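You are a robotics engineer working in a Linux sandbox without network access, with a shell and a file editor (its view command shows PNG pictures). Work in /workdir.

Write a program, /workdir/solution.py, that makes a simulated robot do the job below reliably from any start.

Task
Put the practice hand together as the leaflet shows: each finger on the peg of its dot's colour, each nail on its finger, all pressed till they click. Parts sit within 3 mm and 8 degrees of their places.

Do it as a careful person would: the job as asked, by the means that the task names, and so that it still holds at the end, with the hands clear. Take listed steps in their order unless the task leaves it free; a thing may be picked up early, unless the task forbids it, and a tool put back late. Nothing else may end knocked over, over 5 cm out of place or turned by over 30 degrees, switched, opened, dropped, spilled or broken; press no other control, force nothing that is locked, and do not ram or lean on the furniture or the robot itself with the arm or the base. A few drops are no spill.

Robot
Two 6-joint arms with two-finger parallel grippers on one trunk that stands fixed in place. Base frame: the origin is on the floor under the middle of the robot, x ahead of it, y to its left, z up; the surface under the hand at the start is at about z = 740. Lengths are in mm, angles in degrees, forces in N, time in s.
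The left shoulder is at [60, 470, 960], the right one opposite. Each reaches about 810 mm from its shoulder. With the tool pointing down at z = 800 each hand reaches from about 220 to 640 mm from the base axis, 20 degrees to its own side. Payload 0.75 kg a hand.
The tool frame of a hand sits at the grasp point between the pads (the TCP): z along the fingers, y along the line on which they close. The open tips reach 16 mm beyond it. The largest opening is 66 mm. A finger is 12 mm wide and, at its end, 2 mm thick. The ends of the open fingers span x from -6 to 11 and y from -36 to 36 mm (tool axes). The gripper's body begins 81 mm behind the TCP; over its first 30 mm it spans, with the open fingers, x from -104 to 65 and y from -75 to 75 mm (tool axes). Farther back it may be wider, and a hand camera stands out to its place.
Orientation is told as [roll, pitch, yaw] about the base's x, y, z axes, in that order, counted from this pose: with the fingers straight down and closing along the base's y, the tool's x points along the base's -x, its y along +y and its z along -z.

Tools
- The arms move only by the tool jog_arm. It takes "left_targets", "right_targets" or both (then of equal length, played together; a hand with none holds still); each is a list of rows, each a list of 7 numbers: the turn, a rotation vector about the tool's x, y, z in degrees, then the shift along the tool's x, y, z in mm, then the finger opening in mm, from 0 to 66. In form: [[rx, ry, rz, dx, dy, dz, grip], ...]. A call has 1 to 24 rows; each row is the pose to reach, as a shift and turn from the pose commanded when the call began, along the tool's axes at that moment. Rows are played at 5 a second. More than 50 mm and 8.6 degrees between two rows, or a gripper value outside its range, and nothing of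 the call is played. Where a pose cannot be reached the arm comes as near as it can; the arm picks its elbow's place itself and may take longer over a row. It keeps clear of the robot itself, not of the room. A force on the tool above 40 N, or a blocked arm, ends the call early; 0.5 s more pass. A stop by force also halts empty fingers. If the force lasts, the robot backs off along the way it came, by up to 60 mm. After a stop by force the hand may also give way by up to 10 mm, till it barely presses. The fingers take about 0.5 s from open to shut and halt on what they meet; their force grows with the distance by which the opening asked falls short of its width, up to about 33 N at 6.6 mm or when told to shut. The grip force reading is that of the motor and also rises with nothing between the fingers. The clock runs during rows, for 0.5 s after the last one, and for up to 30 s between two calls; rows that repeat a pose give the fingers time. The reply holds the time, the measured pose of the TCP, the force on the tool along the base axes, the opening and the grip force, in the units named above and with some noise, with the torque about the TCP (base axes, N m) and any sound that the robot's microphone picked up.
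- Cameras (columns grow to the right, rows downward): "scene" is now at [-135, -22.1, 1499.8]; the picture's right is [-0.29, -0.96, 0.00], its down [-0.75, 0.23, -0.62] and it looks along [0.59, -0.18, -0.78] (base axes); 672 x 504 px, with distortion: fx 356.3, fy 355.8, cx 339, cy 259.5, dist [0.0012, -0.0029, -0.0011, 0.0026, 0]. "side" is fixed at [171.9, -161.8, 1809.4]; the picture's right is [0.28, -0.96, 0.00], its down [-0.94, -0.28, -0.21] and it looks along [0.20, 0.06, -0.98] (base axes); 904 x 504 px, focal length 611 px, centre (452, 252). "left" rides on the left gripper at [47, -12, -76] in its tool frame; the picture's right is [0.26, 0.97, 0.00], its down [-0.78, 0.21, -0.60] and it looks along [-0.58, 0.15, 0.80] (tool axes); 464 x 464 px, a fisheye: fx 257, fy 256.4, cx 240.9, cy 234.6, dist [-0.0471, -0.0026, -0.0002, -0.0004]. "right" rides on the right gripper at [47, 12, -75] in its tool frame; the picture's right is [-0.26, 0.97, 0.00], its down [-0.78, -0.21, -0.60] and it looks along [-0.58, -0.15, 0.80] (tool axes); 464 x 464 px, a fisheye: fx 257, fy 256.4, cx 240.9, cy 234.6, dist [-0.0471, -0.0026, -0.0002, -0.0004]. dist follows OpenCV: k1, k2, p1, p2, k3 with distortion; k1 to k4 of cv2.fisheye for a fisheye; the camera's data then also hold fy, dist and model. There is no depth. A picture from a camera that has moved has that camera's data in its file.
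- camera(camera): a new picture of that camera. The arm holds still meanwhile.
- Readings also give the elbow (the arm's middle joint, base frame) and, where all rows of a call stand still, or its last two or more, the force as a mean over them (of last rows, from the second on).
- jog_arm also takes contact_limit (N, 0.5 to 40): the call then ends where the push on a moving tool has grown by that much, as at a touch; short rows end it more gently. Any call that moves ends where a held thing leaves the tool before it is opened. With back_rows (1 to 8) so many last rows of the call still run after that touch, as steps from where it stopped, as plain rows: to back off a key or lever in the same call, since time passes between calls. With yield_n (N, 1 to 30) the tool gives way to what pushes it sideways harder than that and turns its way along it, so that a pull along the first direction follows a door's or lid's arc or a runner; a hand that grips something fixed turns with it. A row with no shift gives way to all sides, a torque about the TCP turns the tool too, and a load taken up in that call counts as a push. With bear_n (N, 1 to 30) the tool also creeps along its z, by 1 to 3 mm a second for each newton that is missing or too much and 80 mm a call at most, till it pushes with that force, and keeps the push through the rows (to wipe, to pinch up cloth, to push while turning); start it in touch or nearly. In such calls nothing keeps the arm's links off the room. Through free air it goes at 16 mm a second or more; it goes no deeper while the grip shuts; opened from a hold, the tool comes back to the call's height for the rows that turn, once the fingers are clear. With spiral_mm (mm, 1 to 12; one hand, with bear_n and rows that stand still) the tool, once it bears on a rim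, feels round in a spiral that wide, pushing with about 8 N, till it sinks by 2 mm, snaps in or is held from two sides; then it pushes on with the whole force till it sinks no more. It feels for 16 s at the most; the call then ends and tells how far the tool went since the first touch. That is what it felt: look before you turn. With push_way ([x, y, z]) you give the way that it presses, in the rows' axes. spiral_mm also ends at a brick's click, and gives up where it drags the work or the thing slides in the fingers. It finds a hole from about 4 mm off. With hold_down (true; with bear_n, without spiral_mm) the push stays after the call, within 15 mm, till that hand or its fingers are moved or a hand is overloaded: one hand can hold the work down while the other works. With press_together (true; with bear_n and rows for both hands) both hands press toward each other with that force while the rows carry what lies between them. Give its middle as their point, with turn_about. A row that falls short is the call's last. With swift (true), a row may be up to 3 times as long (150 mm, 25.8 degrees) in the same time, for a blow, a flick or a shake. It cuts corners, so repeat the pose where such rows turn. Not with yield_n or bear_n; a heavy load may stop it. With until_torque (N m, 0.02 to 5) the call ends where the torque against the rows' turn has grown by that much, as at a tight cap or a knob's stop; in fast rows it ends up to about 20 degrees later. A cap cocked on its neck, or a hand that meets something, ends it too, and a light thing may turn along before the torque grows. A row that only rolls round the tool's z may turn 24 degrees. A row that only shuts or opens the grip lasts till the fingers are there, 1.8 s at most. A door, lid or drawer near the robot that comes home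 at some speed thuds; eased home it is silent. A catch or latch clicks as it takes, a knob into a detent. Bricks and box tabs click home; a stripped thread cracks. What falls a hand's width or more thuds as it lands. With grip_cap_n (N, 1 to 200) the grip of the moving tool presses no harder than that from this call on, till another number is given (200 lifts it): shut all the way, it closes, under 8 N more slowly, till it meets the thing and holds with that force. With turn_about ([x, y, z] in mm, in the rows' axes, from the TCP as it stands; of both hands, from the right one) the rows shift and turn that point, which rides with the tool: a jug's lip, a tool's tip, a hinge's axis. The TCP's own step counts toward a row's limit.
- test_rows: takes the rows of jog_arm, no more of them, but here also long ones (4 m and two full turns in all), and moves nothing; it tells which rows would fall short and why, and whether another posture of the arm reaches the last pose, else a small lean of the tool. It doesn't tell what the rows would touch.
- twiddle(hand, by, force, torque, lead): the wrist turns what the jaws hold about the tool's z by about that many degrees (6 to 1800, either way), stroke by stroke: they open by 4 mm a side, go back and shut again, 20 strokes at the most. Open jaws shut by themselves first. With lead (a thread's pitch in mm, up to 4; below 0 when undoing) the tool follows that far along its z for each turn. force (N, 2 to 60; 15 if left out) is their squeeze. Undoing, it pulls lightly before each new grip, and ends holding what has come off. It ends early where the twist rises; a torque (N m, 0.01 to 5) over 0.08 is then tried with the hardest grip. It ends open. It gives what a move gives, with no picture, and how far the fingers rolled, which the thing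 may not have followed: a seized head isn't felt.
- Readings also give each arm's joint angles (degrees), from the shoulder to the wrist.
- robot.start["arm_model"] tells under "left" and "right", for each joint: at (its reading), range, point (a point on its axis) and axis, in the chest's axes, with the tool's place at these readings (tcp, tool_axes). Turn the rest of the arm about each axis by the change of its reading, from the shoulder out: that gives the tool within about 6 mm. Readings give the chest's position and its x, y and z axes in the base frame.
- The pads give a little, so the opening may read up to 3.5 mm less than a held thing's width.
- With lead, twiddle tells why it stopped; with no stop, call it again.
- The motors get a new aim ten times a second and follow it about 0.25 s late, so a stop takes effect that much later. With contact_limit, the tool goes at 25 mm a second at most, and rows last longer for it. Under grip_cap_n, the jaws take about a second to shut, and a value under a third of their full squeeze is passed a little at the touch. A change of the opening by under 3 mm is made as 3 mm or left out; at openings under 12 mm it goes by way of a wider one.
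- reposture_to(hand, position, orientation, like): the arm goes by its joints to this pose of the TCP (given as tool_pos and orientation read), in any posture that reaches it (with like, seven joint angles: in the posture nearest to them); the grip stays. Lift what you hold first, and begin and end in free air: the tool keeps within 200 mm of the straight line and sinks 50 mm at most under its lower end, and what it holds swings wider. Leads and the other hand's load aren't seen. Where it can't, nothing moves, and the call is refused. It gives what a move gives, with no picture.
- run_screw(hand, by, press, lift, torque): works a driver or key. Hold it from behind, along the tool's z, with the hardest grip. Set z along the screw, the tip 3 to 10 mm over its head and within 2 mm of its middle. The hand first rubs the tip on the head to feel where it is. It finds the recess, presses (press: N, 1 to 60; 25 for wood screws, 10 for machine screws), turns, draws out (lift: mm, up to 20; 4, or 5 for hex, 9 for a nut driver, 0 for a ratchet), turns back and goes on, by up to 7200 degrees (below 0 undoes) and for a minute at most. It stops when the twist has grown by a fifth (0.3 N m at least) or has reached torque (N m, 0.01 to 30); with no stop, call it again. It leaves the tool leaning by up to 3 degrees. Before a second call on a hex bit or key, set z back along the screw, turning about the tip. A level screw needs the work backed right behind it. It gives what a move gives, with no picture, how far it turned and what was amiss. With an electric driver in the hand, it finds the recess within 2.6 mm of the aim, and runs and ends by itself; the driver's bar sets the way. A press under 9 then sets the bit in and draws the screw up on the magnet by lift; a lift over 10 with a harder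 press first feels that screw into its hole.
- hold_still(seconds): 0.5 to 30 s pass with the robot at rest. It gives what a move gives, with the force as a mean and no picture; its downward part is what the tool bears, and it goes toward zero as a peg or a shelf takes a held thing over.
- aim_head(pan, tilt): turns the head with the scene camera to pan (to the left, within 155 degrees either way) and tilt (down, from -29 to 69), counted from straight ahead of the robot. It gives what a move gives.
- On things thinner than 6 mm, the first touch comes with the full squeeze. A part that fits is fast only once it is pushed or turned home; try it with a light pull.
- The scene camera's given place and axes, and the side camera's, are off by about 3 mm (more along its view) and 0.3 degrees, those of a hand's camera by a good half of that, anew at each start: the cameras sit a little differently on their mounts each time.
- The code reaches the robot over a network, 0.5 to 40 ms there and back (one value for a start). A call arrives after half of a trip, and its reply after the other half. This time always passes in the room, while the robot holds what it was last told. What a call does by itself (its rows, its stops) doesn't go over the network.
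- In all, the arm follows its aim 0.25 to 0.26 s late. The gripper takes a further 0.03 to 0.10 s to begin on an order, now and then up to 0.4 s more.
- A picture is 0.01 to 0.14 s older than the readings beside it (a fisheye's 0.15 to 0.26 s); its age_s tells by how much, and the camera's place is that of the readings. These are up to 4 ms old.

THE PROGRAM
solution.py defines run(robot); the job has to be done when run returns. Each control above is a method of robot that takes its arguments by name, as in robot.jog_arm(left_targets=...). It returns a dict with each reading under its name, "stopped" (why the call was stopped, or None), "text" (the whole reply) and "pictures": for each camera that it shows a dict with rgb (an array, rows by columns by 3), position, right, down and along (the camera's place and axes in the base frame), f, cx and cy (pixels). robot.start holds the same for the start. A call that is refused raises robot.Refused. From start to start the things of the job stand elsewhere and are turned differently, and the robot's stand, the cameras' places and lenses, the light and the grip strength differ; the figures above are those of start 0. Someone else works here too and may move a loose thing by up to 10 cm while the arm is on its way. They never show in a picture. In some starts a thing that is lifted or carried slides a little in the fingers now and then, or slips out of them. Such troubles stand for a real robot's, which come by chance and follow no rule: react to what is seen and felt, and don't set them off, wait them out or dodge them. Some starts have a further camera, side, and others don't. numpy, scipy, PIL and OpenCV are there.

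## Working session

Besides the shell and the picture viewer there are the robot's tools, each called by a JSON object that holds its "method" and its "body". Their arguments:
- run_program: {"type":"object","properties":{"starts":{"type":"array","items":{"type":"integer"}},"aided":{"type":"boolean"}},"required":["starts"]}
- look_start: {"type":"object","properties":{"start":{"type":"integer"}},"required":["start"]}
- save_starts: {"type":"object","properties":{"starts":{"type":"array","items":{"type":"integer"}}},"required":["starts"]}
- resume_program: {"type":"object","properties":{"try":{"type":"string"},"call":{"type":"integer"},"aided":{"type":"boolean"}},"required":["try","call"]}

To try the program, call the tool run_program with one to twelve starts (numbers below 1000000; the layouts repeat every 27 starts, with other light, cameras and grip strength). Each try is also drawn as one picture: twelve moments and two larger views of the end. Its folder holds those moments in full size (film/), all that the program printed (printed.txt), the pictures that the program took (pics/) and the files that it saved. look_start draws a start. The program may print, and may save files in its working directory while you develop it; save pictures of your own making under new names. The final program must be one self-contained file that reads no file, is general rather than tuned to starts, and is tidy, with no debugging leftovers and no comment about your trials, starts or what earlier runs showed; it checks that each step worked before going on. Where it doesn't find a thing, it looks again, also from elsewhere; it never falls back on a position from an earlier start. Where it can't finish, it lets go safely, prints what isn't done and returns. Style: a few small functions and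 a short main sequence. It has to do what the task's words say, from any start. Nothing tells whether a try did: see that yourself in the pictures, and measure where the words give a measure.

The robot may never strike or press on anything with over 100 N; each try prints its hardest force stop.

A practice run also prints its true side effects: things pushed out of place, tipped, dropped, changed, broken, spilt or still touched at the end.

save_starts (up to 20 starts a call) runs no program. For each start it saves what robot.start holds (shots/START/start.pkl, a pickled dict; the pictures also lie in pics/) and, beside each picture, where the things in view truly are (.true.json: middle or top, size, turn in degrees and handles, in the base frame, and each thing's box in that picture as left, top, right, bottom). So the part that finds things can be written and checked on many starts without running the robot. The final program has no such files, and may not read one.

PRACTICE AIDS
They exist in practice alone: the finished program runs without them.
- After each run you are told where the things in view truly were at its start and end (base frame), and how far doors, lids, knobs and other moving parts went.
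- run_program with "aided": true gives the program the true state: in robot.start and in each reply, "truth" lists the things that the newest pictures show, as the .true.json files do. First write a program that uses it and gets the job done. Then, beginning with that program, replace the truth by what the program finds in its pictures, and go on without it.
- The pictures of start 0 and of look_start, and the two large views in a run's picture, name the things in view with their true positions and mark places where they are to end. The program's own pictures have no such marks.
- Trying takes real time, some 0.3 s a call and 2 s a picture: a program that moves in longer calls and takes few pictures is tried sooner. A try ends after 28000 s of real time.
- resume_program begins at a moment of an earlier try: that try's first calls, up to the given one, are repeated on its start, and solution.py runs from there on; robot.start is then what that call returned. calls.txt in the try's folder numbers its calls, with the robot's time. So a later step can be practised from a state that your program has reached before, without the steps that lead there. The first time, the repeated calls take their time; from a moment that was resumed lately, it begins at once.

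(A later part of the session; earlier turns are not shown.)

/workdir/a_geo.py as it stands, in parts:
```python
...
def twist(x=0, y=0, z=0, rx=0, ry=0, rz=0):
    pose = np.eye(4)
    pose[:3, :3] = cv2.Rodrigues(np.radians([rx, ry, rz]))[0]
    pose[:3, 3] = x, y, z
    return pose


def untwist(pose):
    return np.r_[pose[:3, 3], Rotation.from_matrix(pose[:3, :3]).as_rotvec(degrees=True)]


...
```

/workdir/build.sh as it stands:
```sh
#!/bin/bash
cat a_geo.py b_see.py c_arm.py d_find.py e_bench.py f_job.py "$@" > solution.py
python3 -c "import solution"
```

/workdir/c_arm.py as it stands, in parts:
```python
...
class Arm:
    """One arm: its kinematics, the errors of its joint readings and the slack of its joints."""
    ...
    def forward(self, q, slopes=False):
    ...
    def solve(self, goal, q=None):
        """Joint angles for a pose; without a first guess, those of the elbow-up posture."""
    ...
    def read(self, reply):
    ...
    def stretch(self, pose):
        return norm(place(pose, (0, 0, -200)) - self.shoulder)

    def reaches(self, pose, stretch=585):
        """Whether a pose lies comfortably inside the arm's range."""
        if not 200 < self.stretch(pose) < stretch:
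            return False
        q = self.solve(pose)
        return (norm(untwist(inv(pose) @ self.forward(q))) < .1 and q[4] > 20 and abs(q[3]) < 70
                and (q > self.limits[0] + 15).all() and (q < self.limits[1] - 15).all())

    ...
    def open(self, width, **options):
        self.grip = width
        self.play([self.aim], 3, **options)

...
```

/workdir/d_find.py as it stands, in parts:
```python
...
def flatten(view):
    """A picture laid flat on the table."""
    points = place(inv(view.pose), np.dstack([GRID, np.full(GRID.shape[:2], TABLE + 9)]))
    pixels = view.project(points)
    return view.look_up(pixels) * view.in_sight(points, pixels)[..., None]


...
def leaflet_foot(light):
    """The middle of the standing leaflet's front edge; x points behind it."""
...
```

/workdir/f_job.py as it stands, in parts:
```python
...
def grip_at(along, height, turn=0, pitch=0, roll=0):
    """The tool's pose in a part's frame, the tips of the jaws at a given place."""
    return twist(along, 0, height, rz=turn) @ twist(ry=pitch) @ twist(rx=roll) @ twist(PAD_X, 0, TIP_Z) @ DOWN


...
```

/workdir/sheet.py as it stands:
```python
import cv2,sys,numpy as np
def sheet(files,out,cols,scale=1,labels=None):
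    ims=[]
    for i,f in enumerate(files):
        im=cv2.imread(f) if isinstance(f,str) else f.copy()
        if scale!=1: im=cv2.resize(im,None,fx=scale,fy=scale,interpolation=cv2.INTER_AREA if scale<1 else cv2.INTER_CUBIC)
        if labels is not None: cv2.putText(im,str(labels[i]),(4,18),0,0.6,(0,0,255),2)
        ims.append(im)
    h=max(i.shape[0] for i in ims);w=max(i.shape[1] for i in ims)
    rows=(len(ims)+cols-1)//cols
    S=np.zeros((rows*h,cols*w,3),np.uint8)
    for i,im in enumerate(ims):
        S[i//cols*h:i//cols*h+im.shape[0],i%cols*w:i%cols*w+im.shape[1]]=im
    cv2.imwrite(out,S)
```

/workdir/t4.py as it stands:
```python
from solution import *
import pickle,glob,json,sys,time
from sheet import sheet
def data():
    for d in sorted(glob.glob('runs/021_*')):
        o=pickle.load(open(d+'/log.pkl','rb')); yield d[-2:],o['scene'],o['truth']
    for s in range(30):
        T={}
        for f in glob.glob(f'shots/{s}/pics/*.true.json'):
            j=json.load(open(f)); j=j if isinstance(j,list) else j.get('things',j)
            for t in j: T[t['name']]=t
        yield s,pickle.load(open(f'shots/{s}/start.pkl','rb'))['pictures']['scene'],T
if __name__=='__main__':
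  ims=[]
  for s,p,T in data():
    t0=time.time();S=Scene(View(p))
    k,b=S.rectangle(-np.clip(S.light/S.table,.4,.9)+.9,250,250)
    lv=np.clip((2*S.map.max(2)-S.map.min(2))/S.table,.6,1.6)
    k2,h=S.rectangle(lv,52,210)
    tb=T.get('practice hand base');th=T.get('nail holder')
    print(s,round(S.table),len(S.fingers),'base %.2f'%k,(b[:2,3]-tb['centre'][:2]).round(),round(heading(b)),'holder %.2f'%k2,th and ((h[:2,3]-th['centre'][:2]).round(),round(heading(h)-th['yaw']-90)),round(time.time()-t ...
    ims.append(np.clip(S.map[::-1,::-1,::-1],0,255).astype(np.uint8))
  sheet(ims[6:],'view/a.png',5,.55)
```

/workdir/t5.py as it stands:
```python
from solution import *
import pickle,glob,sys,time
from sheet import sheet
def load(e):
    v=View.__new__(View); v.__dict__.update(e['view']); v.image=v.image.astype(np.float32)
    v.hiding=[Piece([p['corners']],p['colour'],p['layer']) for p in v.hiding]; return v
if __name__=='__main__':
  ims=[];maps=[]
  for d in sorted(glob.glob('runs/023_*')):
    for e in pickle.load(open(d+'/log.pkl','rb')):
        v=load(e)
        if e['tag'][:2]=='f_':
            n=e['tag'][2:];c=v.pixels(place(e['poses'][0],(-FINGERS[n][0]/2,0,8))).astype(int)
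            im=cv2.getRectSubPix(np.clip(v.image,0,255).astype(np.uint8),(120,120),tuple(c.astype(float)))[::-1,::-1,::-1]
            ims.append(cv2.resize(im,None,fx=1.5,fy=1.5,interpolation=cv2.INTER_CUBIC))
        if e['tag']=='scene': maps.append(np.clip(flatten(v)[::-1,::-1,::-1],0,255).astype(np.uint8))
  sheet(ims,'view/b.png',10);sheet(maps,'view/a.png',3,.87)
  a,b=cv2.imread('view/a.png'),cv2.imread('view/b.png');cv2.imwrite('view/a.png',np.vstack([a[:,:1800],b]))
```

```bash
cd /workdir; cat > t8.py <<'E'
from t7 import *
A=Arm(r,'right')
for x,y,rz,p,roll in [(560,-12,0,-30,0),(560,-12,0,-30,16),(560,-12,0,-30,-16),(560,-12,30,-30,0),(560,-12,30,-42,0),(621,-66,39,-30,0),(621,-66,69,-42,0),(621,-66,39,-42,0),(480,-100,0,0,0)]:
    g=twist(x,y,740)@grip_at(0,5,rz,p,roll);q=A.solve(g);print(x,y,rz,p,roll,round(A.stretch(g)),q,norm(untwist(inv(g)@A.forward(q))))
from t5 import load
for d in sorted(glob.glob('runs/023_*')):
    for e in pickle.load(open(d+'/log.pkl','rb')):
        if e['tag']=='scene':
            flat=flatten(load(e));flat/=np.median(flat[30:210,200:550].mean(2));l=leaflet_foot(flat.mean(2));t=e['truth'].get('practice hand leaflet')
            print(d,l is not None and (untwist(inv(twist(*t['centre'][:2],740,rz=t['yaw']+90)@twist(-96))@l) if t else untwist(l)), np.percentile(flat.mean(2)[220:],(90,95,99))*100)
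E
python3 t8.py
```

```text
560 -12 0 -30 0 605 [ 49.  79.  15. -24.  67.  55.] 0.0005812283335598765
560 -12 0 -30 16 565 [ 45.  61.  53. -15.  33.  51.] 9.76023590851279e-07
560 -12 0 -30 -16 654 [ 52.  84.   7. -31.  85.  58.] 49.16239621593757
560 -12 30 -30 0 576 [ 45.  64.  47. -11.  41.  21.] 9.358391322925707e-07
560 -12 30 -42 0 543 [ 46.  58.  64. -32.  20.  42.] 2.4842332817721018e-05
621 -66 39 -30 0 587 [35. 67. 40.  3. 43. -5.] 6.231741244254016e-06
621 -66 69 -42 0 580 [ 28.  67.  45.  41.  42. -66.] 2.051236710000209e-05
621 -66 39 -42 0 552 [ 35.  60.  60.   9.  18. -11.] 4.020304642204952e-05
480 -100 0 0 0 562 [41. 57. 55.  0. 68. 41.] 6.247350904705998e-07
runs/023_start38 [ 1.  3.  0.  0.  0. -0.] [158. 168. 171.]
runs/023_start40 [ 586. -127.  740.    0.    0.    4.] [168. 172. 176.]
runs/023_start42 [2. 2. 0. 0. 0. 0.] [154. 165. 170.]
runs/023_start43 [ 648. -324.  740.    0.    0.   13.] [149. 168. 173.]
runs/023_start47 [-2.  9.  0.  0.  0.  0.] [162. 174. 178.]
runs/023_start50 [-4.  1.  0.  0.  0. -1.] [158. 168. 173.]
```

```bash
cd /workdir; python3 - <<'E'
s=open('c_arm.py').read()
s=s.replace('''and (q > self.limits[0] + 15).all() and (q < self.limits[1] - 15).all())''','''and (np.abs(q - self.limits) > (5, 3, 5, 10, 10, 15)).all() and (q == q.clip(*self.limits)).all())''')
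open('c_arm.py','w').write(s)
E
./build.sh; python3 t7.py
```

```text
0 True l[0. 0. 0.] d157 t0 | l[0. 0. 0.] d25 t0 | l[0. 0. 0.] d60 t0 | l[ 0. 15.  0.] d95 t0 | l[180.   0.   0.] d196 t0
1 True l[180.   0.   0.] d66 t0 | r[ 0. 15.  0.] d77 t0 | l[0. 0. 0.] d218 t0 | l[ 0. 15.  0.] d166 t0 | direct
2 False l[-15.  30.   0.] d252 t0 | l[0. 0. 0.] d249 t0 | l[0. 0. 0.] d137 t0 | l[0. 0. 0.] d161 t0 | l[0. 0. 0.] d130 t0
3 False r[180.   0.   0.] d11 t0 | l[0. 0. 8.] d246 t0 | l[0. 0. 0.] d29 t0 | direct | r[ 0. 15.  0.] d58 t0
4 False l[0. 0. 0.] d103 t0 | l[0. 0. 0.] d321 t0 | r[ 0. 15.  0.] d39 t0 | l[0. 0. 0.] d83 t0 | r[180.   0.   0.] d31 t0
5 True r[180. -42.   0.] d142 t0 | l[0. 0. 0.] d142 t0 | direct | l[0. 0. 0.] d57 t0 | direct
6 True l[0. 0. 0.] d64 t0 | direct | r[  0. -30.   0.] d120 t0 | r[  0. -15.   0.] d84 t0 | direct
7 False direct | l[180.   0.   0.] d169 t0 | r[0. 0. 0.] d47 t0 | l[180.   0.   0.] d230 t0 | l[0. 0. 0.] d257 t0
8 False r[  0. -15.   0.] d103 t0 | l[0. 0. 0.] d204 t0 | direct | l[0. 0. 0.] d141 t0 | l[0. 0. 0.] d25 t0
9 False l[0. 0. 0.] d114 t0 | l[0. 0. 0.] d322 t0 | l[180.   0.   0.] d93 t0 | l[0. 0. 0.] d180 t0 | l[0. 0. 0.] d41 t0
10 False direct | l[  0.  15. -16.] d231 t0 | l[0. 0. 0.] d95 t0 | r[0. 0. 0.] d71 t0 | l[0. 0. 0.] d161 t0
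11 True l[180.   0.   0.] d114 t0 | l[0. 0. 0.] d205 t0 | r[0. 0. 0.] d69 t0 | l[180.   0.   0.] d167 t0 | r[180. -15.   0.] d54 t0
12 True l[0. 0. 0.] d98 t0 | l[0. 0. 0.] d213 t0 | direct | l[180.   0.   0.] d109 t0 | direct
13 True r[ 0. 15.  0.] d36 t0 | l[0. 0. 0.] d114 t0 | r[ 0.  0. 16.] d35 t0 | l[0. 0. 0.] d158 t0 | l[0. 0. 0.] d109 t0
14 False l[0. 0. 0.] d90 t0 | l[0. 0. 0.] d243 t0 | r[180. -15.   0.] d35 t0 | direct | direct
15 False l[0. 0. 0.] d172 t0 | l[0. 0. 0.] d40 t0 | l[0. 0. 0.] d58 t0 | r[  0.   0. -16.] d74 t0 | l[0. 0. 0.] d171 t0
16 False direct | l[0. 0. 0.] d226 t0 | l[  0. -15.   0.] d162 t0 | l[0. 0. 0.] d64 t0 | direct
17 True l[180. -42.   0.] d154 t0 | l[0. 0. 0.] d223 t0 | direct | l[0. 0. 0.] d60 t0 | l[0. 0. 0.] d191 t0
18 True l[  0. -15.   0.] d181 t0 | direct | direct | r[0. 0. 0.] d15 t0 | direct
19 True l[0. 0. 0.] d159 t0 | l[0. 0. 0.] d251 t0 | l[0. 0. 0.] d37 t0 | l[0. 0. 0.] d174 t0 | l[0. 0. 0.] d51 t0
20 True r[180.   0.   0.] d13 t0 | l[0. 0. 0.] d55 t0 | direct | direct | r[180.   0.   0.] d54 t0
21 False l[180.   0.   0.] d74 t0 | r[  0. -30.   0.] d182 t0 | r[ 0.  0. -8.] d37 t0 | l[0. 0. 0.] d303 t0 | l[0. 0. 0.] d180 t0
22 False l[0. 0. 0.] d88 t0 | l[ 0. 15.  0.] d261 t0 | direct | l[0. 0. 0.] d139 t0 | r[-0. 30. -8.] d101 t0
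23 False l[0. 0. 0.] d97 t0 | l[0. 0. 0.] d108 t0 | direct | l[180.   0.   0.] d91 t0 | l[ 0. 30.  0.] d76 t0
24 True l[0. 0. 0.] d75 t0 | direct | direct | l[0. 0. 0.] d239 t0 | r[  0. -15.   0.] d103 t0
25 False l[0. 0. 0.] d71 t0 | l[0. 0. 0.] d203 t0 | r[180.   0.   0.] d11 t0 | l[180.   0.   0.] d22 t0 | direct
26 False l[0. 0. 0.] d6 t0 | l[0. 0. 0.] d179 t0 | direct | l[0. 0. 0.] d306 t0 | l[  0. -15.   0.] d103 t0
```

```bash
cd /workdir; ./build.sh dev.py
```

```text
(no output)
```

{"method": "run_program", "body": {"starts": [0,47], "aided": true}}

```text
start 0: the program ran to its end; ended at 825 s after 419 calls; force stops 1, the hardest at 41 N; side effects: none; picture: runs/024_start0/film.png
truly, at the start (base frame, mm): practice thumb middle [382.0, 206.0, 748.0], turned -125.0 degrees; red false nail middle [409.0, -522.0, 768.0], turned -54.0 degrees; practice index finger middle [270.0, 56.0, 748.0], turned -163.0 degrees; pink false nail middle [454.0, -412.0, 768.0], turned -92.0 degrees; practice middle finger middle [381.0, 16.0, 748.0], turned -10.0 degrees; white false nail middle [423.0, -486.0, 768.0], turned -108.0 degrees; practice ring finger middle [505.0, 28.0, 748.0], turned 61.0 degrees; purple false nail middle [393.0, -559.0, 768.0], turned -124.0 degrees; practice little finger middle [536.0, 139.0, 748.0], turned 41.0 degrees; teal false nail middle [439.0, -448.0, 768.0], turned -140.0 degrees; practice hand base middle [470.0, -200.0, 766.0], turned -90.0 degrees; practice hand leaflet middle [727.0, -102.0, 873.0], turned -89.0 degrees
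truly, at the end (base frame, mm): practice thumb middle [486.0, -120.0, 762.0], turned -90.0 degrees; red false nail middle [409.0, -522.0, 768.0], turned -54.0 degrees; practice index finger middle [419.0, -163.0, 762.0], turned -90.0 degrees; pink false nail middle [454.0, -412.0, 768.0], turned -92.0 degrees; practice middle finger middle [406.0, -196.0, 763.0], turned -90.0 degrees; white false nail middle [423.0, -486.0, 768.0], turned -108.0 degrees; practice ring finger middle [384.0, -43.0, 756.0], turned -13.0 degrees; purple false nail middle [393.0, -559.0, 768.0], turned -124.0 degrees; practice little finger middle [536.0, 139.0, 748.0], turned 41.0 degrees; teal false nail middle [439.0, -448.0, 768.0], turned -140.0 degrees; nail holder middle [429.0, -488.0, 755.0], turned -112.0 degrees
thumb: the thumb finger is not where it was
ring: the ring finger is not where it was
ring: the ring finger is not where it was
not done: ring

start 47: the program ran to its end; ended at 750 s after 402 calls; force stops 3, the hardest at 41 N; side effects: none; picture: runs/024_start47/film.png
truly, at the start (base frame, mm): practice thumb middle [460.0, -86.0, 748.0], turned 177.0 degrees; red false nail middle [340.0, -659.0, 768.0], turned -21.0 degrees; practice index finger middle [449.0, 27.0, 748.0], turned 85.0 degrees; pink false nail middle [317.0, -542.0, 768.0], turned -59.0 degrees; practice middle finger middle [366.0, -156.0, 748.0], turned 98.0 degrees; white false nail middle [332.0, -621.0, 768.0], turned -75.0 degrees; practice ring finger middle [283.0, -78.0, 748.0], turned 69.0 degrees; purple false nail middle [347.0, -699.0, 768.0], turned -91.0 degrees; practice little finger middle [229.0, 84.0, 748.0], turned -130.0 degrees; teal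 false nail middle [325.0, -581.0, 768.0], turned -107.0 degrees; practice hand base middle [420.0, -350.0, 766.0], turned -90.0 degrees; practice hand leaflet middle [703.0, -367.0, 873.0], turned -77.0 degrees
truly, at the end (base frame, mm): practice thumb middle [436.0, -269.0, 762.0], turned -90.0 degrees; red false nail middle [340.0, -659.0, 768.0], turned -21.0 degrees; practice index finger middle [369.0, -313.0, 762.0], turned -90.0 degrees; pink false nail middle [317.0, -542.0, 768.0], turned -59.0 degrees; practice middle finger middle [356.0, -345.0, 762.0], turned -90.0 degrees; white false nail middle [332.0, -621.0, 768.0], turned -75.0 degrees; practice ring finger middle [362.0, -378.0, 762.0], turned -90.0 degrees; purple false nail middle [347.0, -699.0, 768.0], turned -91.0 degrees; practice little finger middle [371.0, -405.0, 767.0], turned -98.0 degrees; teal false nail middle [325.0, -581.0, 768.0], turned -107.0 degrees; nail holder middle [337.0, -619.0, 755.0], turned -79.0 degrees
not done: little
```

```bash
cd /workdir; cut -c1-190 runs/024_start0/log.txt
```

```text
   [0] __init__ other 0.82 n289 [-1.11 -0.83 -0.31 -0.01  0.    0.07]
   [1] __init__ other 0.81 n284 [ 0.33  3.06 -1.73  0.07  0.02  0.06]
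assemble thumb call 2 clock 0.0 real 1
   [2] survey base 0.99 n149 [ 0.63  1.39 -0.    0.01  0.02 -0.18]
fetch_finger thumb call 9 clock 16.6 real 10
locate_finger thumb call 9 clock 16.6 real 10
calibrate left call 9 clock 16.6 real 10
   [3] calibrate base 0.97 n256 [-12.28  18.92  10.64  -1.72  -1.19   2.56]
   [4] calibrate base 0.97 n292 [-0.71  0.13  0.15  0.24  0.02 -0.11]
   [5] calibrate base 0.97 n232 [-0.43 -1.93 -0.86  0.05  0.1  -0.08]
   [6] calibrate base 0.97 n270 [ 1.05 -1.81 -0.09  0.24  0.22 -0.05]
   [7] locate_finger thumb 0.40 n70 [-0.75 -3.8   0.96 -0.    0.02 -4.91]
   [7] locate_finger thumb 1.00 n69 [-0.74 -0.3   0.21  0.02  0.   -3.46]
   at [373.7  179.74 740.21  -0.    -0.   -93.46]
relay thumb call 21 clock 37.0 real 23
plan_relay thumb call 21 clock 37.0 real 23
   plan left [-24.6   0.   19.3   0.    0.    0. ] 30.0 [320.  30. 740.   0.   0.  90.]
pick_finger thumb left call 21 clock 37.0 real 24
   [8] pick_finger thumb 0.97 n123 [ 0.03  1.25  0.03 -0.    0.04  0.19]
   [9] pick_finger thumb 0.94 n140 [-0.02 -0.34  0.87 -0.04  0.09  0.04]
take_hold left call 27 clock 46.0 real 29
   width 20.3 off [-0.28 -0.17 -0.33  0.01  0.1   0.2 ]
   [10] survey base 0.99 n149 [ 0.65  1.35 -0.    0.01  0.02 -0.18]
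locate_finger thumb call 51 clock 99.6 real 66
calibrate right call 51 clock 99.6 real 66
   [11] calibrate base 0.96 n421 [ 0.02  1.31  2.36 -0.23 -1.41  0.99]
   [12] calibrate base 1.00 n460 [-0.36 -0.46 -1.71 -0.32  0.29 -0.01]
   [13] calibrate base 0.97 n439 [-0.4   1.1   0.22  0.48  0.04 -0.06]
   [14] calibrate base 0.99 n475 [ 0.06 -0.3  -0.14 -0.08 -0.17 -0.03]
   [15] locate_finger thumb 0.39 n57 [-0.62  0.82 -0.51 -0.   -0.01  1.91]
   [15] locate_finger thumb 0.30 n56 [-2.81  2.01  0.35  0.   -0.    1.23]
   [15] locate_finger thumb 0.92 n65 [-3.12  0.75  2.89  0.   -0.02 -0.97]
   at [320.25  33.88 742.89   0.     0.    89.03]
pick_finger thumb right call 64 clock 126.2 real 82
   [16] pick_finger thumb 0.00 n132 [0. 0. 0. 0. 0. 0.]
   [17] survey base 0.99 n149 [ 0.64  1.35 -0.    0.01  0.02 -0.18]
fetch_finger thumb call 75 clock 146.2 real 94
locate_finger thumb call 75 clock 146.2 real 94
   [18] locate_finger thumb 0.48 n60 [-1.38 -1.53 -0.56  0.   -0.01 -1.41]
   [18] locate_finger thumb 0.39 n62 [-0.09  0.62  0.44 -0.    0.01  0.26]
   [18] locate_finger thumb 0.86 n65 [-2.07  0.22  2.32  0.   -0.01 -2.1 ]
   at [326.78 119.93 742.32   0.     0.    87.9 ]
relay thumb call 78 clock 155.5 real 99
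plan_relay thumb call 78 clock 155.5 real 99
   plan left [-24.6   0.   19.3   0.    0.    0. ] 30.0 [320.  30. 740.   0.   0.  90.]
pick_finger thumb left call 80 clock 163.1 real 102
   [19] pick_finger thumb 0.99 n124 [ 0.77  0.13 -1.12 -0.02  0.07  0.49]
   [20] pick_finger thumb 0.93 n139 [-0.3  -0.05  0.04 -0.06  0.11 -0.12]
take_hold left call 87 clock 178.7 real 110
   width 20.3 off [ 0.11 -0.16  1.29  0.2   0.4   0.09]
   [21] survey base 0.99 n149 [ 0.64  1.35 -0.    0.01  0.03 -0.18]
locate_finger thumb call 110 clock 225.8 real 141
   [22] locate_finger thumb 0.35 n57 [ 0.01  0.97 -0.6  -0.   -0.01  2.47]
   [22] locate_finger thumb 0.33 n54 [-3.03  2.72  0.57 -0.    0.01  2.63]
   [22] locate_finger thumb 0.86 n66 [-1.2  -0.21  2.04 -0.   -0.01 -0.69]
   at [321.21  31.8  742.04   0.     0.    89.31]
pick_finger thumb right call 113 clock 234.3 real 145
   [23] pick_finger thumb 0.99 n130 [-0.8   0.51  2.41  0.01  0.08  0.18]
   [24] pick_finger thumb 0.97 n145 [ 0.1  -0.01 -0.48  0.03  0.05 -0.  ]
take_hold right call 119 clock 242.2 real 150
   width 20.1 off [ 0.3   0.25 -0.08 -0.17 -0.07  0.07]
lower_into_place thumb call 125 clock 254.5 real 157
   [25] find_in_hand thumb 0.79 n139 [-0.07  0.   -0.09 -0.22  0.83 -0.2 ]
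   [25] find_seat base 0.93 n288 [-0.03 -1.55 -0.04  0.14 -0.11  0.01]
   [25] find_seat base 0.93 n288 [ 0.05  0.02 -0.04  0.1  -0.1  -0.01]
   [26] find_in_hand thumb 0.81 n138 [-0.02 -0.04  0.07 -0.01  0.07 -0.11]
   [26] find_seat base 0.93 n257 [ 0.1   0.15 -0.02  0.12 -0.09  0.06]
   [27] find_in_hand thumb 0.83 n137 [ 0.01 -0.24 -0.14 -0.57  0.   -0.09]
   [27] find_seat base 0.93 n258 [-1.24 -1.02 -0.91 -0.01  0.05 -0.04]
   [28] find_in_hand thumb 0.81 n139 [-0.06  0.04  0.03  0.01  0.24 -0.05]
   [28] find_seat base 0.92 n259 [ 1.09  0.97  0.85  0.13 -0.06  0.05]
   [29] find_in_hand thumb 0.82 n137 [-0.   -0.03 -0.13 -0.09  0.07  0.02]
   [29] find_seat base 0.91 n257 [-0.05 -0.    0.02  0.12 -0.1  -0.04]
   lowered [-0.04 -0.2   1.83 -0.18  0.26 -0.18] F [-3.6 -2.7  2.4] hold [-11.27   0.03  19.46   0.7    1.16   0.49] stretch 547
       press [ 0.16 -0.02  1.51 -0.19  0.36 -0.28] F [-2.7 -2.9  8.9] w 20.1  
       press [ 0.14  0.15  1.2  -0.09  0.37 -0.28] F [-2.7 -3.3 15.8] w 20.1  
       press [ 0.14  0.15  1.1  -0.09  0.37 -0.28] F [-2.9 -2.6 21.1] w 20.1  
       press [ 0.02  0.34  0.8  -0.09  0.37 -0.28] F [ 0.  -0.6 27. ] w 20.1  
       press [-0.07  0.25  0.79 -0.1   0.47 -0.28] F [-4.5 -3.4 29. ] w 20.1  
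       press [ 0.48 -0.03  0.1   0.01  0.37 -0.28] F [ 0.1 -0.6 36.5] w 20.1  ['heard: snap']
       press [ 0.58 -0.5   0.61 -0.09  0.37 -0.38] F [ 1.3 -0.3  0.8] w 20.1  
let_go thumb right call 164 clock 320.5 real 219
check_in_place thumb call 166 clock 324.4 real 221
   [30] find_seat base 0.94 n326 [-0.6  -0.04  0.21  0.12 -0.24 -0.02]
   [30] find_seat base 0.94 n328 [ 0.27 -0.    0.03  0.18 -0.2  -0.  ]
   [30] check_in_place thumb 0.96 n123 [ 0.44 -0.39  0.59 -0.01  1.04 -0.21]
   -> True [('practice thumb', [486.0, -120.0, 762.0], -90.0, 0), ('practice hand base', [470.0, -200.0, 766.0], -90.0, 0)]
assemble index call 168 clock 325.9 real 223
   [31] survey base 1.00 n140 [ 0.59  1.33 -0.    0.01  0.03 -0.15]
fetch_finger index call 174 clock 337.9 real 231
locate_finger index call 174 clock 337.9 real 231
   [32] locate_finger index 0.56 n72 [-1.75  1.65 -0.27 -0.    0.    2.41]
   [32] locate_finger index 0.97 n71 [ 1.86 -0.62  2.6  -0.01  0.09  0.1 ]
   at [264.64  23.15 742.6   -0.    -0.   -93.48]
relay index call 178 clock 348.0 real 236
plan_relay index call 178 clock 348.0 real 236
   plan left [-30.9   0.   19.3   0.    0.    0. ] 30.0 [290.  30. 740.   0.   0. -90.]
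pick_finger index left call 181 clock 356.8 real 240
   [33] pick_finger index 1.00 n136 [ 1.07  0.43 -2.53 -0.   -0.02  0.51]
   [34] pick_finger index 0.99 n157 [-0.08 -0.04 -0.07 -0.   -0.01  0.05]
take_hold left call 188 clock 369.0 real 248
   width 17.3 off [ 0.65 -1.    0.43  0.3   0.06  0.09]
   [35] survey base 1.00 n140 [ 0.57  1.34 -0.    0.01  0.03 -0.15]
locate_finger index call 209 clock 407.8 real 275
   [36] locate_finger index 0.49 n39 [-1.27 -0.56  0.36  0.    0.   -1.19]
   [36] locate_finger index 0.42 n36 [-2.58 -0.11  0.46 -0.    0.01  0.32]
   [36] locate_finger index 0.55 n71 [-2.46 -1.34  0.14 -0.   -0.   -2.09]
   [36] locate_finger index 0.90 n71 [ 2.24 -0.54  1.76  0.01  0.06 -0.13]
   at [291.46  31.76 741.76  -0.    -0.   -90.13]
pick_finger index right call 213 clock 418.5 real 280
   [37] pick_finger index 0.99 n146 [ 0.78  0.19  1.98 -0.01  0.03  0.03]
   [38] pick_finger index 0.96 n164 [-0.14 -0.2  -0.3  -0.02  0.02  0.08]
take_hold right call 220 clock 430.3 real 287
   width 17.1 off [-0.04  0.01  1.36  0.07  0.24  0.03]
lower_into_place index call 229 clock 448.0 real 299
   [39] find_in_hand index 0.85 n162 [-0.3   0.05 -0.21  0.14  1.42 -0.56]
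   [39] find_seat base 1.00 n240 [ 0.18 -0.03 -0.01  0.2  -0.03 -0.02]
   [39] find_seat base 1.00 n241 [-0.    0.02 -0.    0.18 -0.03 -0.  ]
   [40] find_in_hand index 0.88 n160 [-0.   -0.1  -0.1  -0.07  0.13 -0.04]
   [40] find_seat base 0.99 n215 [-0.    0.08  0.11  0.22 -0.04  0.02]
   [41] find_in_hand index 0.87 n160 [-0.01  0.   -0.06 -0.14  0.05  0.04]
   [41] find_seat base 0.99 n205 [-0.01  0.05 -0.3   0.24 -0.06 -0.03]
   lowered [ 0.67  0.43  1.49  0.1  -0.11 -0.16] F [0.  0.  0.7] hold [-11.33  -0.06  21.07   0.14   1.85   0.59] stretch 481
       press [ 0.72  0.1   0.8   0.1  -0.21 -0.17] F [2.7 0.9 8.7] w 17.1  
       press [ 0.72  0.06  0.6   0.   -0.22 -0.17] F [-0.8 -0.8 13. ] w 17.1  
       press [ 0.67 -0.13  0.51 -0.1  -0.23 -0.27] F [-0.5 -2.  17.6] w 17.1  
       press [ 0.67 -0.13  0.41 -0.1  -0.23 -0.27] F [ 0.6  0.2 21.2] w 17.1  
       press [ 0.91  0.02  0.19 -0.01 -0.12 -0.27] F [ 0.9  0.2 27. ] w 17.1  
       press [ 0.91  0.01  0.09 -0.01 -0.12 -0.27] F [-0.7 -1.  30.6] w 17.1  
       press [ 0.75  0.16 -0.71 -0.01 -0.12 -0.27] F [ 0.9  0.4 34.3] w 17.1  ['heard: snap']
       press [ 0.39 -0.28 -0.09 -0.2  -0.24 -0.28] F [ 0.5 -0.7 -6.6] w 17.1  
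let_go index right call 256 clock 494.8 real 346
check_in_place index call 258 clock 499.0 real 349
   [42] find_seat base 0.97 n317 [-0.02  1.54  0.27  0.01 -0.    0.14]
   [42] find_seat base 0.98 n317 [ 0.    0.03 -0.01  0.2  -0.05 -0.  ]
   [42] check_in_place index 0.94 n139 [ 0.38 -0.12 -0.05 -0.23  0.64 -0.41]
   -> True [('practice index finger', [419.0, -164.0, 762.0], -90.0, 0), ('practice hand base', [470.0, -200.0, 766.0], -90.0, 0)]
assemble middle call 260 clock 500.6 real 350
   [43] survey base 1.00 n131 [ 0.36  1.21 -0.    0.01  0.03 -0.05]
fetch_finger middle call 266 clock 511.4 real 358
locate_finger middle call 266 clock 511.4 real 358
   [44] locate_finger middle 0.98 n82 [-2.97  0.9   2.07 -0.   -0.03  1.02]
   at [388.08  61.04 742.07   0.     0.    76.09]
relay middle call 269 clock 520.0 real 361
plan_relay middle call 269 clock 520.0 real 361
   plan left [-36.3   0.   19.3   0.    0.    0. ] 30.0 [380.   0. 740.   0.   0.  30.]
pick_finger middle left call 272 clock 528.5 real 366
   [45] pick_finger middle 0.99 n146 [ 0.6   0.79 -2.75 -0.01  0.05  0.55]
   [46] pick_finger middle 0.98 n165 [ 0.01  0.19 -0.39 -0.08  0.11  0.01]
take_hold left call 279 clock 544.1 real 376
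   width 15.7 off [ 0.26 -0.12  1.02  0.19  0.61 -0.01]
   [47] survey base 1.00 n131 [ 0.35  1.21 -0.    0.01  0.03 -0.06]
locate_finger middle call 298 clock 583.8 real 404
   [48] locate_finger middle 1.00 n80 [-2.8  -1.01  2.08 -0.01 -0.01 -1.09]
   at [378.21   1.74 742.08   0.     0.    29.87]
pick_finger middle right call 302 clock 593.4 real 410
   [49] pick_finger middle 1.00 n161 [ 1.26 -0.66  0.11  0.02  0.07 -0.37]
   [50] pick_finger middle 1.00 n180 [ 0.19  0.03 -0.19 -0.    0.06 -0.  ]
take_hold right call 308 clock 601.2 real 415
   width 17.2 off [-0.24  2.04 -0.92 -0.56  0.05  0.16]
lower_into_place middle call 317 clock 619.4 real 428
   [51] find_in_hand middle 0.87 n186 [-0.69 -1.99  0.78  0.73 -0.36 -0.67]
   [51] find_seat base 0.99 n209 [-1.67 -0.14 -0.28  0.15 -0.08  0.01]
   [51] find_seat base 1.00 n209 [ 0.01  0.02 -0.01  0.14 -0.07 -0.  ]
   [52] find_in_hand middle 0.89 n185 [ 0.   -0.16 -0.19 -0.28  0.37 -0.04]
   [52] find_seat base 0.98 n184 [ 0.01 -0.06  0.02  0.09 -0.01  0.06]
   [53] find_in_hand middle 0.89 n185 [-0.02 -0.01 -0.07 -0.14  0.07  0.03]
   [53] find_seat base 0.99 n170 [-0.15 -0.07 -0.45  0.12 -0.01 -0.06]
   lowered [ 0.76  0.82  1.79  0.31 -0.29 -0.1 ] F [ 0.8 -1.2  5.4] hold [-11.22   0.05  17.89  -0.88   0.13   0.84] stretch 466
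       press [ 0.79  0.19  0.69  0.01 -0.32 -0.21] F [-1.6 -1.4  8.2] w 17.1  
       press [ 0.89  0.24  0.59  0.01 -0.32 -0.01] F [ 0.  -1.2 14.8] w 17.1  
       press [ 0.86  0.22  0.48  0.   -0.22 -0.1 ] F [-1.8 -1.8 18.1] w 17.1  
       press [ 0.86  0.22  0.38  0.   -0.22 -0.1 ] F [-2.1 -3.2 22.1] w 17.1  
       press [ 0.86  0.22  0.28  0.   -0.22 -0.11] F [-2.2 -1.9 28.4] w 17.1  
       press [ 0.86  0.22  0.18  0.   -0.22 -0.11] F [-2.2 -1.8 34.3] w 17.1  
       press [ 0.84  0.07  0.57  0.1  -0.11 -0.1 ] F [-2.6 -0.9  4.6] w 17.1 stopped in row 4 (right hand): the force on the tool passed its limit at 41 N (the readings are from after the st
       press [ 0.87  0.06  0.68  0.1  -0.21 -0.1 ] F [2.9 2.5 2.8] w 17.1  
let_go middle right call 342 clock 660.5 real 472
       open [ 434.28 -196.52  773.99] F [0.4 0.4 1. ] w 22.9  ['heard: pop']
       move [ 434.43 -196.94  798.17] F [ 2.8  2.4 -3.5] w 23.1  ['heard: snap']
check_in_place middle call 344 clock 664.8 real 477
   [54] find_seat base 0.98 n313 [-1.09  0.14  0.42  0.07  0.1  -0.15]
   [54] find_seat base 0.98 n313 [-0.    0.03 -0.    0.17  0.09 -0.  ]
   [54] check_in_place middle 0.99 n156 [ 0.81 -0.21 -0.03  0.18  0.72 -0.05]
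   -> True [('practice middle finger', [406.0, -196.0, 763.0], -90.0, 1), ('practice hand base', [470.0, -200.0, 766.0], -90.0, 0)]
assemble ring call 346 clock 666.4 real 478
   [55] survey base 1.00 n123 [ 0.46  1.38 -0.    0.01  0.03 -0.1 ]
fetch_finger ring call 352 clock 676.4 real 485
locate_finger ring call 352 clock 676.4 real 485
   [56] locate_finger ring 0.86 n50 [ 7.7  -0.18 -0.76  0.01 -0.01  1.51]
   [56] locate_finger ring 0.56 n50 [-8.56  2.95 -0.14 -0.   -0.01  2.87]
   [56] locate_finger ring 1.00 n77 [ 0.37  0.17 -0.01 -0.01 -0.    0.78]
   at [464.2   43.42 739.99   0.     0.   162.35]
relay ring call 355 clock 685.4 real 490
plan_relay ring call 355 clock 685.4 real 490
   plan left [-29.49   0.    19.14   0.    15.     0.  ] 30.0 [380.   0. 740.   0.   0.  90.]
pick_finger ring left call 357 clock 692.8 real 494
   [57] pick_finger ring 0.99 n147 [-0.62  0.7  -1.67  0.05 -0.01  0.52]
   [58] pick_finger ring 0.99 n167 [ 0.43  0.15 -0.16  0.05  0.03  0.02]
take_hold left call 364 clock 706.2 real 503
   width 16.7 off [-0.66  0.92  0.61 -0.38  0.13  0.13]
   [59] survey base 0.99 n123 [ 0.45  1.41 -0.    0.01  0.03 -0.11]
locate_finger ring call 388 clock 762.4 real 545
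   [60] locate_finger ring 0.13 n39 [ 8.4  -0.33  0.86  0.    0.03 -1.27]
   [60] locate_finger ring 0.18 n39 [-2.87 -0.78  0.29  0.   -0.   -0.36]
   [60] locate_finger ring 0.80 n79 [-0.31  0.29 -0.33  0.02  0.04  1.27]
   at [383.13   3.65 739.67   0.     0.    94.13]
pick_finger ring right call 391 clock 770.7 real 549
   [61] pick_finger ring 0.72 n162 [-2.08 -0.97  6.11  0.01  0.1  -0.95]
   [62] pick_finger ring 0.56 n188 [-0.64  0.58  2.7  -0.01  0.1   0.83]
   [63] survey base 0.99 n123 [ 0.43  1.41 -0.    0.01  0.03 -0.12]
fetch_finger ring call 404 clock 793.1 real 562
locate_finger ring call 404 clock 793.1 real 562
   [64] locate_finger ring 0.14 n37 [ 7.87 -0.27  0.83  0.    0.03 -1.09]
   [64] locate_finger ring 0.19 n36 [-2.35 -0.73  0.25  0.   -0.   -0.23]
   [64] locate_finger ring 0.86 n78 [-0.03  0.31 -0.33  0.02  0.04  1.19]
   at [383.25   3.94 739.67   0.     0.    94.37]
pick_finger ring right call 407 clock 801.4 real 566
   [65] pick_finger ring 0.74 n168 [-1.03 -1.12  6.33  0.    0.11 -1.21]
   [66] pick_finger ring 0.59 n182 [-0.65  0.81  2.58 -0.02  0.11  0.86]
```

```bash
cd /workdir; grep -vE '^\s+\[[0-9]+\] (locate|survey|calib|pick)' runs/024_start47/log.txt | grep -vE '^(plan_relay|relay|pick_finger|take_hold|fetch|locate)' | cut -c1-170; tail -3 runs/024_start47/calls.txt | cut -c1-300
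```

```text
   [0] __init__ other 0.86 n286 [ 0.03 -0.94 -1.67 -0.05 -0.03  0.1 ]
   [1] __init__ other 0.80 n285 [ 2.35  1.05 -1.94  0.13 -0.09 -0.11]
assemble thumb call 2 clock 0.0 real 1
calibrate right call 9 clock 16.6 real 11
   at [ 429.76  -96.08  742.25   -0.     -0.   -150.89]
   plan right [-31.2   0.   19.3   0.    0.  180. ] 30.0 [440. -90. 740.   0.   0. -90.]
   width 20.4 off [-0.33 -0.56 -0.73  0.26  0.06 -0.12]
   at [440.   -89.69 741.68  -0.    -0.   -90.21]
   width 20.2 off [-0.4  -0.18 -0.07  0.07 -0.15 -0.16]
lower_into_place thumb call 63 clock 122.8 real 78
   [14] find_in_hand thumb 0.79 n141 [-0.45  0.47  0.18 -0.29  1.26 -0.04]
   [14] find_seat base 0.93 n282 [ 1.02  0.26 -0.26  0.07 -0.02  0.39]
   [14] find_seat base 0.91 n282 [ 0.01  0.02 -0.04  0.04 -0.02 -0.01]
   [15] find_in_hand thumb 0.73 n141 [ 0.13 -0.08  0.17 -0.34 -0.51  0.04]
   [15] find_seat base 0.90 n250 [ 0.48 -0.06 -0.11  0.03 -0.07 -0.02]
   [16] find_in_hand thumb 0.78 n141 [ 0.08 -0.05  0.07 -0.26 -0.42  0.09]
   [16] find_seat base 0.91 n246 [ 0.11  0.15  0.1   0.09 -0.03 -0.01]
   lowered [ 0.3  -0.12  1.66 -0.14  0.12 -0.05] F [-5.2 -3.7  5.1] hold [-11.9    0.17  18.78   0.95   0.19  -0.25] stretch 426
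       press [ 0.44 -0.04  1.5  -0.15 -0.17  0.05] F [-8.1 -4.6 12.4] w 20.2  
       press [ 0.56 -0.04  1.4  -0.25 -0.17  0.05] F [-7.8 -4.1 16.3] w 20.2  
       press [ 0.59 -0.21  0.99 -0.35 -0.17  0.05] F [-5.3 -3.  19.8] w 20.2  
       press [ 0.64 -0.13  0.89 -0.35 -0.17  0.05] F [-6.2 -4.2 25.9] w 20.2  
       press [ 0.63 -0.09  0.78 -0.25 -0.07  0.05] F [-5.8 -3.6 30. ] w 20.2  
       press [ 1.05 -0.51  0.07 -0.34  0.02  0.05] F [-5.3 -3.7 34.1] w 20.2  ['heard: snap']
       press [ 0.85 -0.66  0.26 -0.44  0.03  0.05] F [-2.1 -1.4  0.1] w 20.2  
let_go thumb right call 88 clock 164.5 real 116
check_in_place thumb call 90 clock 168.8 real 118
   [17] find_seat base 0.91 n329 [ 1.23 -0.03  0.24 -0.02 -0.15 -0.05]
   [17] find_seat base 0.90 n330 [ 0.1   0.   -0.01  0.04 -0.13 -0.  ]
   [17] check_in_place thumb 0.90 n124 [ 0.71 -0.68  0.4  -0.31  0.63 -0.3 ]
   -> True [('practice thumb', [436.0, -270.0, 762.0], -90.0, 0), ('practice hand base', [420.0, -350.0, 766.0], -90.0, 0)]
assemble index call 92 clock 170.3 real 120
   at [410.91  47.54 741.64   0.     0.   155.24]
   plan left [-30.9   0.   19.3   0.    0.    0. ] 30.0 [380.   0. 740.   0.   0.   0.]
calibrate left call 103 clock 197.5 real 135
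   width 16.4 off [-0.43  0.46 -0.29 -0.   -0.1  -0.03]
   at [372.94   6.74 741.96   0.     0.     0.18]
   width 17.2 off [-0.08 -0.54 -0.32 -0.11  0.06 -0.2 ]
lower_into_place index call 160 clock 312.0 real 210
   [30] find_in_hand index 0.84 n165 [ 0.04  0.5  -0.1  -0.31  1.46 -0.15]
   [30] find_seat base 0.99 n231 [-0.53 -0.43 -0.38  0.04  0.01  0.27]
   [30] find_seat base 0.99 n231 [ 0.    0.    0.    0.04  0.01 -0.  ]
   [31] find_in_hand index 0.84 n165 [-0.   -0.02  0.02 -0.16 -0.13  0.02]
   [31] find_seat base 0.96 n199 [-0.21  0.    0.03  0.05 -0.03 -0.05]
   [32] find_in_hand index 0.85 n165 [ 0.02 -0.09  0.   -0.28  0.   -0.1 ]
   [32] find_seat base 0.95 n188 [-0.09  0.03 -0.04  0.09  0.    0.06]
   lowered [ 0.3  -0.2   1.49 -0.1  -0.08  0.09] F [ 0.5 -0.2  0.3] hold [-11.82  -0.07  19.07   0.64   1.39   0.02] stretch 360
       press [ 0.31 -0.09  1.12 -0.01 -0.19  0.09] F [ 1.5 -0.2  2.5] w 17.0  
       press [ 0.35 -0.19  0.92 -0.01 -0.19  0.09] F [ 2.6 -0.5  8.4] w 17.0  
       press [ 0.55 -0.21  0.3  -0.   -0.09  0.09] F [ 1.9 -0.8 13.8] w 17.0  
       press [ 0.68 -0.27  0.21 -0.   -0.09  0.09] F [ 2.7  1.  18.5] w 17.0  
       press [ 0.67 -0.19  0.12 -0.01 -0.19  0.09] F [ 3.   1.2 23.2] w 17.0  
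       press [ 0.71 -0.28  0.03 -0.01 -0.19  0.09] F [ 0.8  0.3 25.5] w 17.0  
       press [ 0.88 -0.02 -0.84  0.09 -0.29  0.08] F [ 6.4  0.8 28.1] w 17.2  ['heard: snap']
       press [ 0.84  0.06 -0.75  0.09 -0.29 -0.02] F [1.8 0.5 2.9] w 17.0  
let_go index right call 184 clock 351.7 real 252
check_in_place index call 186 clock 356.2 real 255
   [33] find_seat base 0.94 n323 [-0.24  0.31  0.06  0.06  0.06  0.01]
   [33] find_seat base 0.95 n323 [-0.    0.02 -0.    0.12  0.06  0.  ]
   [33] check_in_place index 0.91 n138 [ 0.5  -0.15  0.05 -0.52  0.37  0.08]
   -> True [('practice index finger', [369.0, -314.0, 762.0], -90.0, 0), ('practice hand base', [420.0, -350.0, 766.0], -90.0, 0)]
assemble middle call 188 clock 357.9 real 256
   at [ 319.11 -154.87  741.13   -0.     -0.   -175.41]
   width 17.2 off [ 0.74 -0.31  0.29  0.08  0.05  0.02]
lower_into_place middle call 213 clock 406.0 real 285
   [38] find_in_hand middle 0.89 n182 [ 0.43  0.35  0.06 -0.32 -1.38  0.02]
   [38] find_seat base 1.00 n206 [-0.73  1.48 -0.38  0.03 -0.    0.33]
   [38] find_seat base 1.00 n206 [-0.    0.    0.    0.03 -0.    0.  ]
   [39] find_in_hand middle 0.87 n182 [-0.1   0.15  0.48  0.2  -0.44  0.07]
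   [39] find_seat base 0.99 n183 [ 0.22 -0.16 -0.32 -0.04 -0.01  0.05]
   [40] find_in_hand middle 0.88 n182 [-0.01  0.04  0.18  0.12 -0.19  0.03]
   [40] find_seat base 0.99 n171 [-0.08  0.18  0.08  0.02  0.02 -0.08]
   lowered [ 0.64  0.12  1.05  0.05 -0.01 -0.4 ] F [ 0.5 -1.1  4.5] hold [-11.24   0.2   18.89   0.08  -1.96  -0.11] stretch 358
       press [ 0.76  0.23  0.96  0.05 -0.11 -0.31] F [0.4 0.5 9.6] w 17.0  
       press [ 0.76  0.21  0.86  0.05 -0.11 -0.41] F [ 1.5  0.7 14.4] w 17.0  
       press [ 0.9   0.43  0.69  0.15 -0.21 -0.41] F [ 0.3 -0.6 19.3] w 17.0  
       press [ 1.    0.44  0.59  0.15 -0.21 -0.41] F [ 1.3 -0.7 24. ] w 17.0  
       press [ 0.59  0.36  0.19  0.04 -0.2  -0.51] F [-0.8 -0.7 25.1] w 17.0  
       press [ 0.59  0.33  0.08  0.24 -0.11 -0.52] F [ 0.6 -0.3 32.1] w 17.0  
       press [ 0.39  0.19 -0.52  0.14 -0.11 -0.42] F [-1.3 -0.3  2.1] w 17.0 stopped in row 4 (right hand): the force on the tool passed its limit at 40 N (the readings a
       press [ 0.58  0.1  -0.53  0.05 -0.11 -0.31] F [0.8 0.3 0. ] w 17.0  
let_go middle right call 238 clock 449.3 real 329
       move [ 387.61 -345.76  797.47] F [ 0.5  0.3 -2.3] w 23.1  ['heard: snap']
check_in_place middle call 240 clock 453.7 real 334
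   [41] find_seat base 0.97 n304 [-0.24  0.26  0.32  0.03 -0.07 -0.09]
   [41] find_seat base 0.97 n304 [ 0.    0.   -0.    0.05 -0.05 -0.  ]
   [41] check_in_place middle 0.92 n159 [ 0.9  -0.2  -0.4  -0.04  0.22 -0.03]
   -> True [('practice middle finger', [356.0, -346.0, 762.0], -90.0, 0), ('practice hand base', [420.0, -350.0, 766.0], -90.0, 0)]
assemble ring call 242 clock 455.5 real 335
   at [239.81 -66.5  740.03   0.     0.   171.37]
   width 16.6 off [-0.27  0.13  0.18 -0.09 -0.   -0.2 ]
lower_into_place ring call 265 clock 498.7 real 362
   [46] find_in_hand ring 0.85 n173 [-0.22 -0.14  0.9  -0.3  -0.6  -0.08]
   [46] find_seat base 1.00 n140 [-0.43 -0.46 -0.49 -0.12  0.07  0.25]
   [46] find_seat base 1.00 n142 [-0.05 -0.04  0.01 -0.09  0.05  0.02]
   [47] find_in_hand ring 0.86 n174 [ 0.02  0.08  0.4  -0.01 -0.6   0.07]
   [47] find_seat base 1.00 n89 [ 0.12 -0.1   0.02 -0.09  0.01 -0.  ]
   [48] find_in_hand ring 0.83 n174 [-0.09 -0.03  0.34 -0.27 -0.32  0.  ]
   [48] find_seat base 0.99 n87 [-0.08  0.11  0.24 -0.05  0.    0.04]
   lowered [ 0.93  0.24  1.77  0.01 -0.15 -0.04] F [1.8 1.3 2.5] hold [-11.68   0.11  17.83   0.48  -1.53  -0.19] stretch 350
       press [ 0.95  0.26  0.64 -0.   -0.45 -0.25] F [2.5 0.9 7.9] w 16.6  
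       press [ 0.95  0.28  0.54 -0.01 -0.45 -0.15] F [2.4 0.1 9. ] w 16.6  
       press [ 0.83  0.28  0.14  0.19 -0.36 -0.06] F [ 2.8  1.3 14. ] w 16.6  
       press [ 0.77 -0.02 -0.16  0.19 -0.36 -0.06] F [ 2.7  1.6 18.9] w 16.6  
       press [ 0.75 -0.04 -0.27  0.09 -0.36 -0.06] F [ 3.   1.  22.4] w 16.6  
       press [ 0.73 -0.12 -0.37  0.09 -0.36  0.04] F [ 5.5  0.8 23.8] w 16.6  
       press [ 0.71 -0.22 -0.47  0.09 -0.36  0.04] F [ 6.   0.7 29.2] w 16.6  
       press [ 0.86 -0.15  0.15  0.09 -0.46  0.04] F [1.9 0.8 0.2] w 16.6  
let_go ring right call 294 clock 548.7 real 415
press_home ring right call 296 clock 553.4 real 420
       press [ 388.98 -368.57  787.81] F [1.1 1.4 5.4] w 0.0  
       press [ 388.97 -368.47  787.51] F [-0.4  0.4 12.2] w 0.0  
       press [ 388.97 -368.48  787.31] F [ 1.6 -0.2 16.1] w 0.0  
       press [ 388.96 -368.37  787.3 ] F [-0.4 -0.2 20.3] w 0.0  
       press [ 389.47 -368.19  786.62] F [ 3.2  0.3 22.6] w 0.0  ['heard: snap']
       press [ 389.36 -367.99  786.81] F [ 1.4  1.5 -0.7] w 0.0  
check_in_place ring call 307 clock 571.6 real 434
   [49] find_seat base 0.99 n322 [-0.65 -0.02 -0.26 -0.11 -0.01 -0.04]
   [49] find_seat base 0.98 n322 [-0.01 -0.03 -0.   -0.14 -0.02  0.  ]
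   [49] check_in_place ring 0.91 n149 [ 1.84 -0.06 -1.1  -0.27 -0.57  0.14]
   -> True [('practice ring finger', [362.0, -378.0, 762.0], -90.0, 0), ('practice hand base', [420.0, -349.0, 766.0], -90.0, 0)]
assemble little call 309 clock 573.2 real 436
   at [255.05  82.08 741.2    0.     0.   -11.75]
   plan right [-33.    0.   19.3   0.    0.  180. ] 30.0 [290.  30. 740.   0.   0.   0.]
   width 15.3 off [ 0.09 -0.1   0.15  0.01  0.01  0.28]
   at [291.53  29.65 741.81   0.     0.    -0.34]
   width 15.1 off [ 0.77 -0.08  0.37  0.01  0.05  0.16]
lower_into_place little call 361 clock 673.0 real 506
   [58] find_in_hand little 0.86 n142 [ 0.04  0.3   0.35  0.11 -2.77 -0.13]
   [58] find_seat base 0.86 n100 [-0.1   0.99 -0.56 -0.11 -0.12  0.38]
   [58] find_seat base 0.90 n95 [ 0.   -0.23 -0.22 -0.02 -0.02 -0.06]
   [59] find_in_hand little 0.87 n142 [ 0.05  0.01  0.36 -0.11 -0.51  0.05]
   [59] find_seat base 0.96 n84 [ 0.    0.4   0.6  -0.   -0.01  0.04]
   [60] find_in_hand little 0.86 n142 [-0.    0.07  0.14  0.04 -0.16  0.08]
   [60] find_seat base 0.99 n83 [ 0.   -0.08 -0.22  0.    0.   -0.07]
   lowered [ 1.19 -0.38  7.25 -0.04 -0.11 -0.11] F [-7.2 -1.8 31.1] hold [-10.98   0.26  18.84  -0.02  -3.4    0.16] stretch 351
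       press [ 1.48 -0.64  6.6  -0.04 -0.31 -0.12] F [-7.3 -2.4 38.2] w 15.1  
       press [ 1.6  -0.4   6.99 -0.14 -0.31 -0.11] F [0.7 0.9 3.2] w 15.1 stopped in row 3 (right hand): the force on the tool passed its limit at 41 N (the readings are 
       press [ 1.98 -0.49  7.03 -0.15 -0.51 -0.22] F [-0.3  0.6  6.7] w 15.1  
let_go little right call 381 clock 709.0 real 543
press_home little right call 383 clock 714.9 real 548
       press [ 390.26 -383.48  789.62] F [-5.2  4.2 28.8] w 0.0  
       press [ 390.27 -383.58  789.52] F [-7.3  4.9 31.5] w 0.0  
       press [ 390.28 -383.58  789.53] F [-6.2  4.5 37.8] w 0.0  
       press [ 390.28 -383.58  789.43] F [-6.   4.4 39.7] w 0.0  
       press [ 390.07 -383.08  790.02] F [-4.2 -0.2  8.9] w 0.0 stopped in row 1 (right hand): the force on the tool passed its limit at 41 N (the readings are from after
       press [ 389.68 -382.9   789.83] F [-2.9  2.6  8.4] w 0.0  
check_in_place little call 397 clock 740.9 real 573
   [61] find_seat base 0.92 n266 [ 5.37 -0.28  0.63 -0.14  0.11  0.12]
   [61] find_seat base 0.95 n259 [ 0.01 -0.    0.04 -0.11  0.12 -0.  ]
   [61] check_in_place little 0.06 n121 [-1.05  0.1  -0.02 -0.01 -0.05 -0.34]
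   -> False [('practice little finger', [371.0, -405.0, 767.0], -98.0, 35), ('practice hand base', [420.0, -349.0, 766.0], -90.0, 0)]
400 744.2 s jog_arm
401 749.0 s jog_arm
402 750.3 s jog_arm
```

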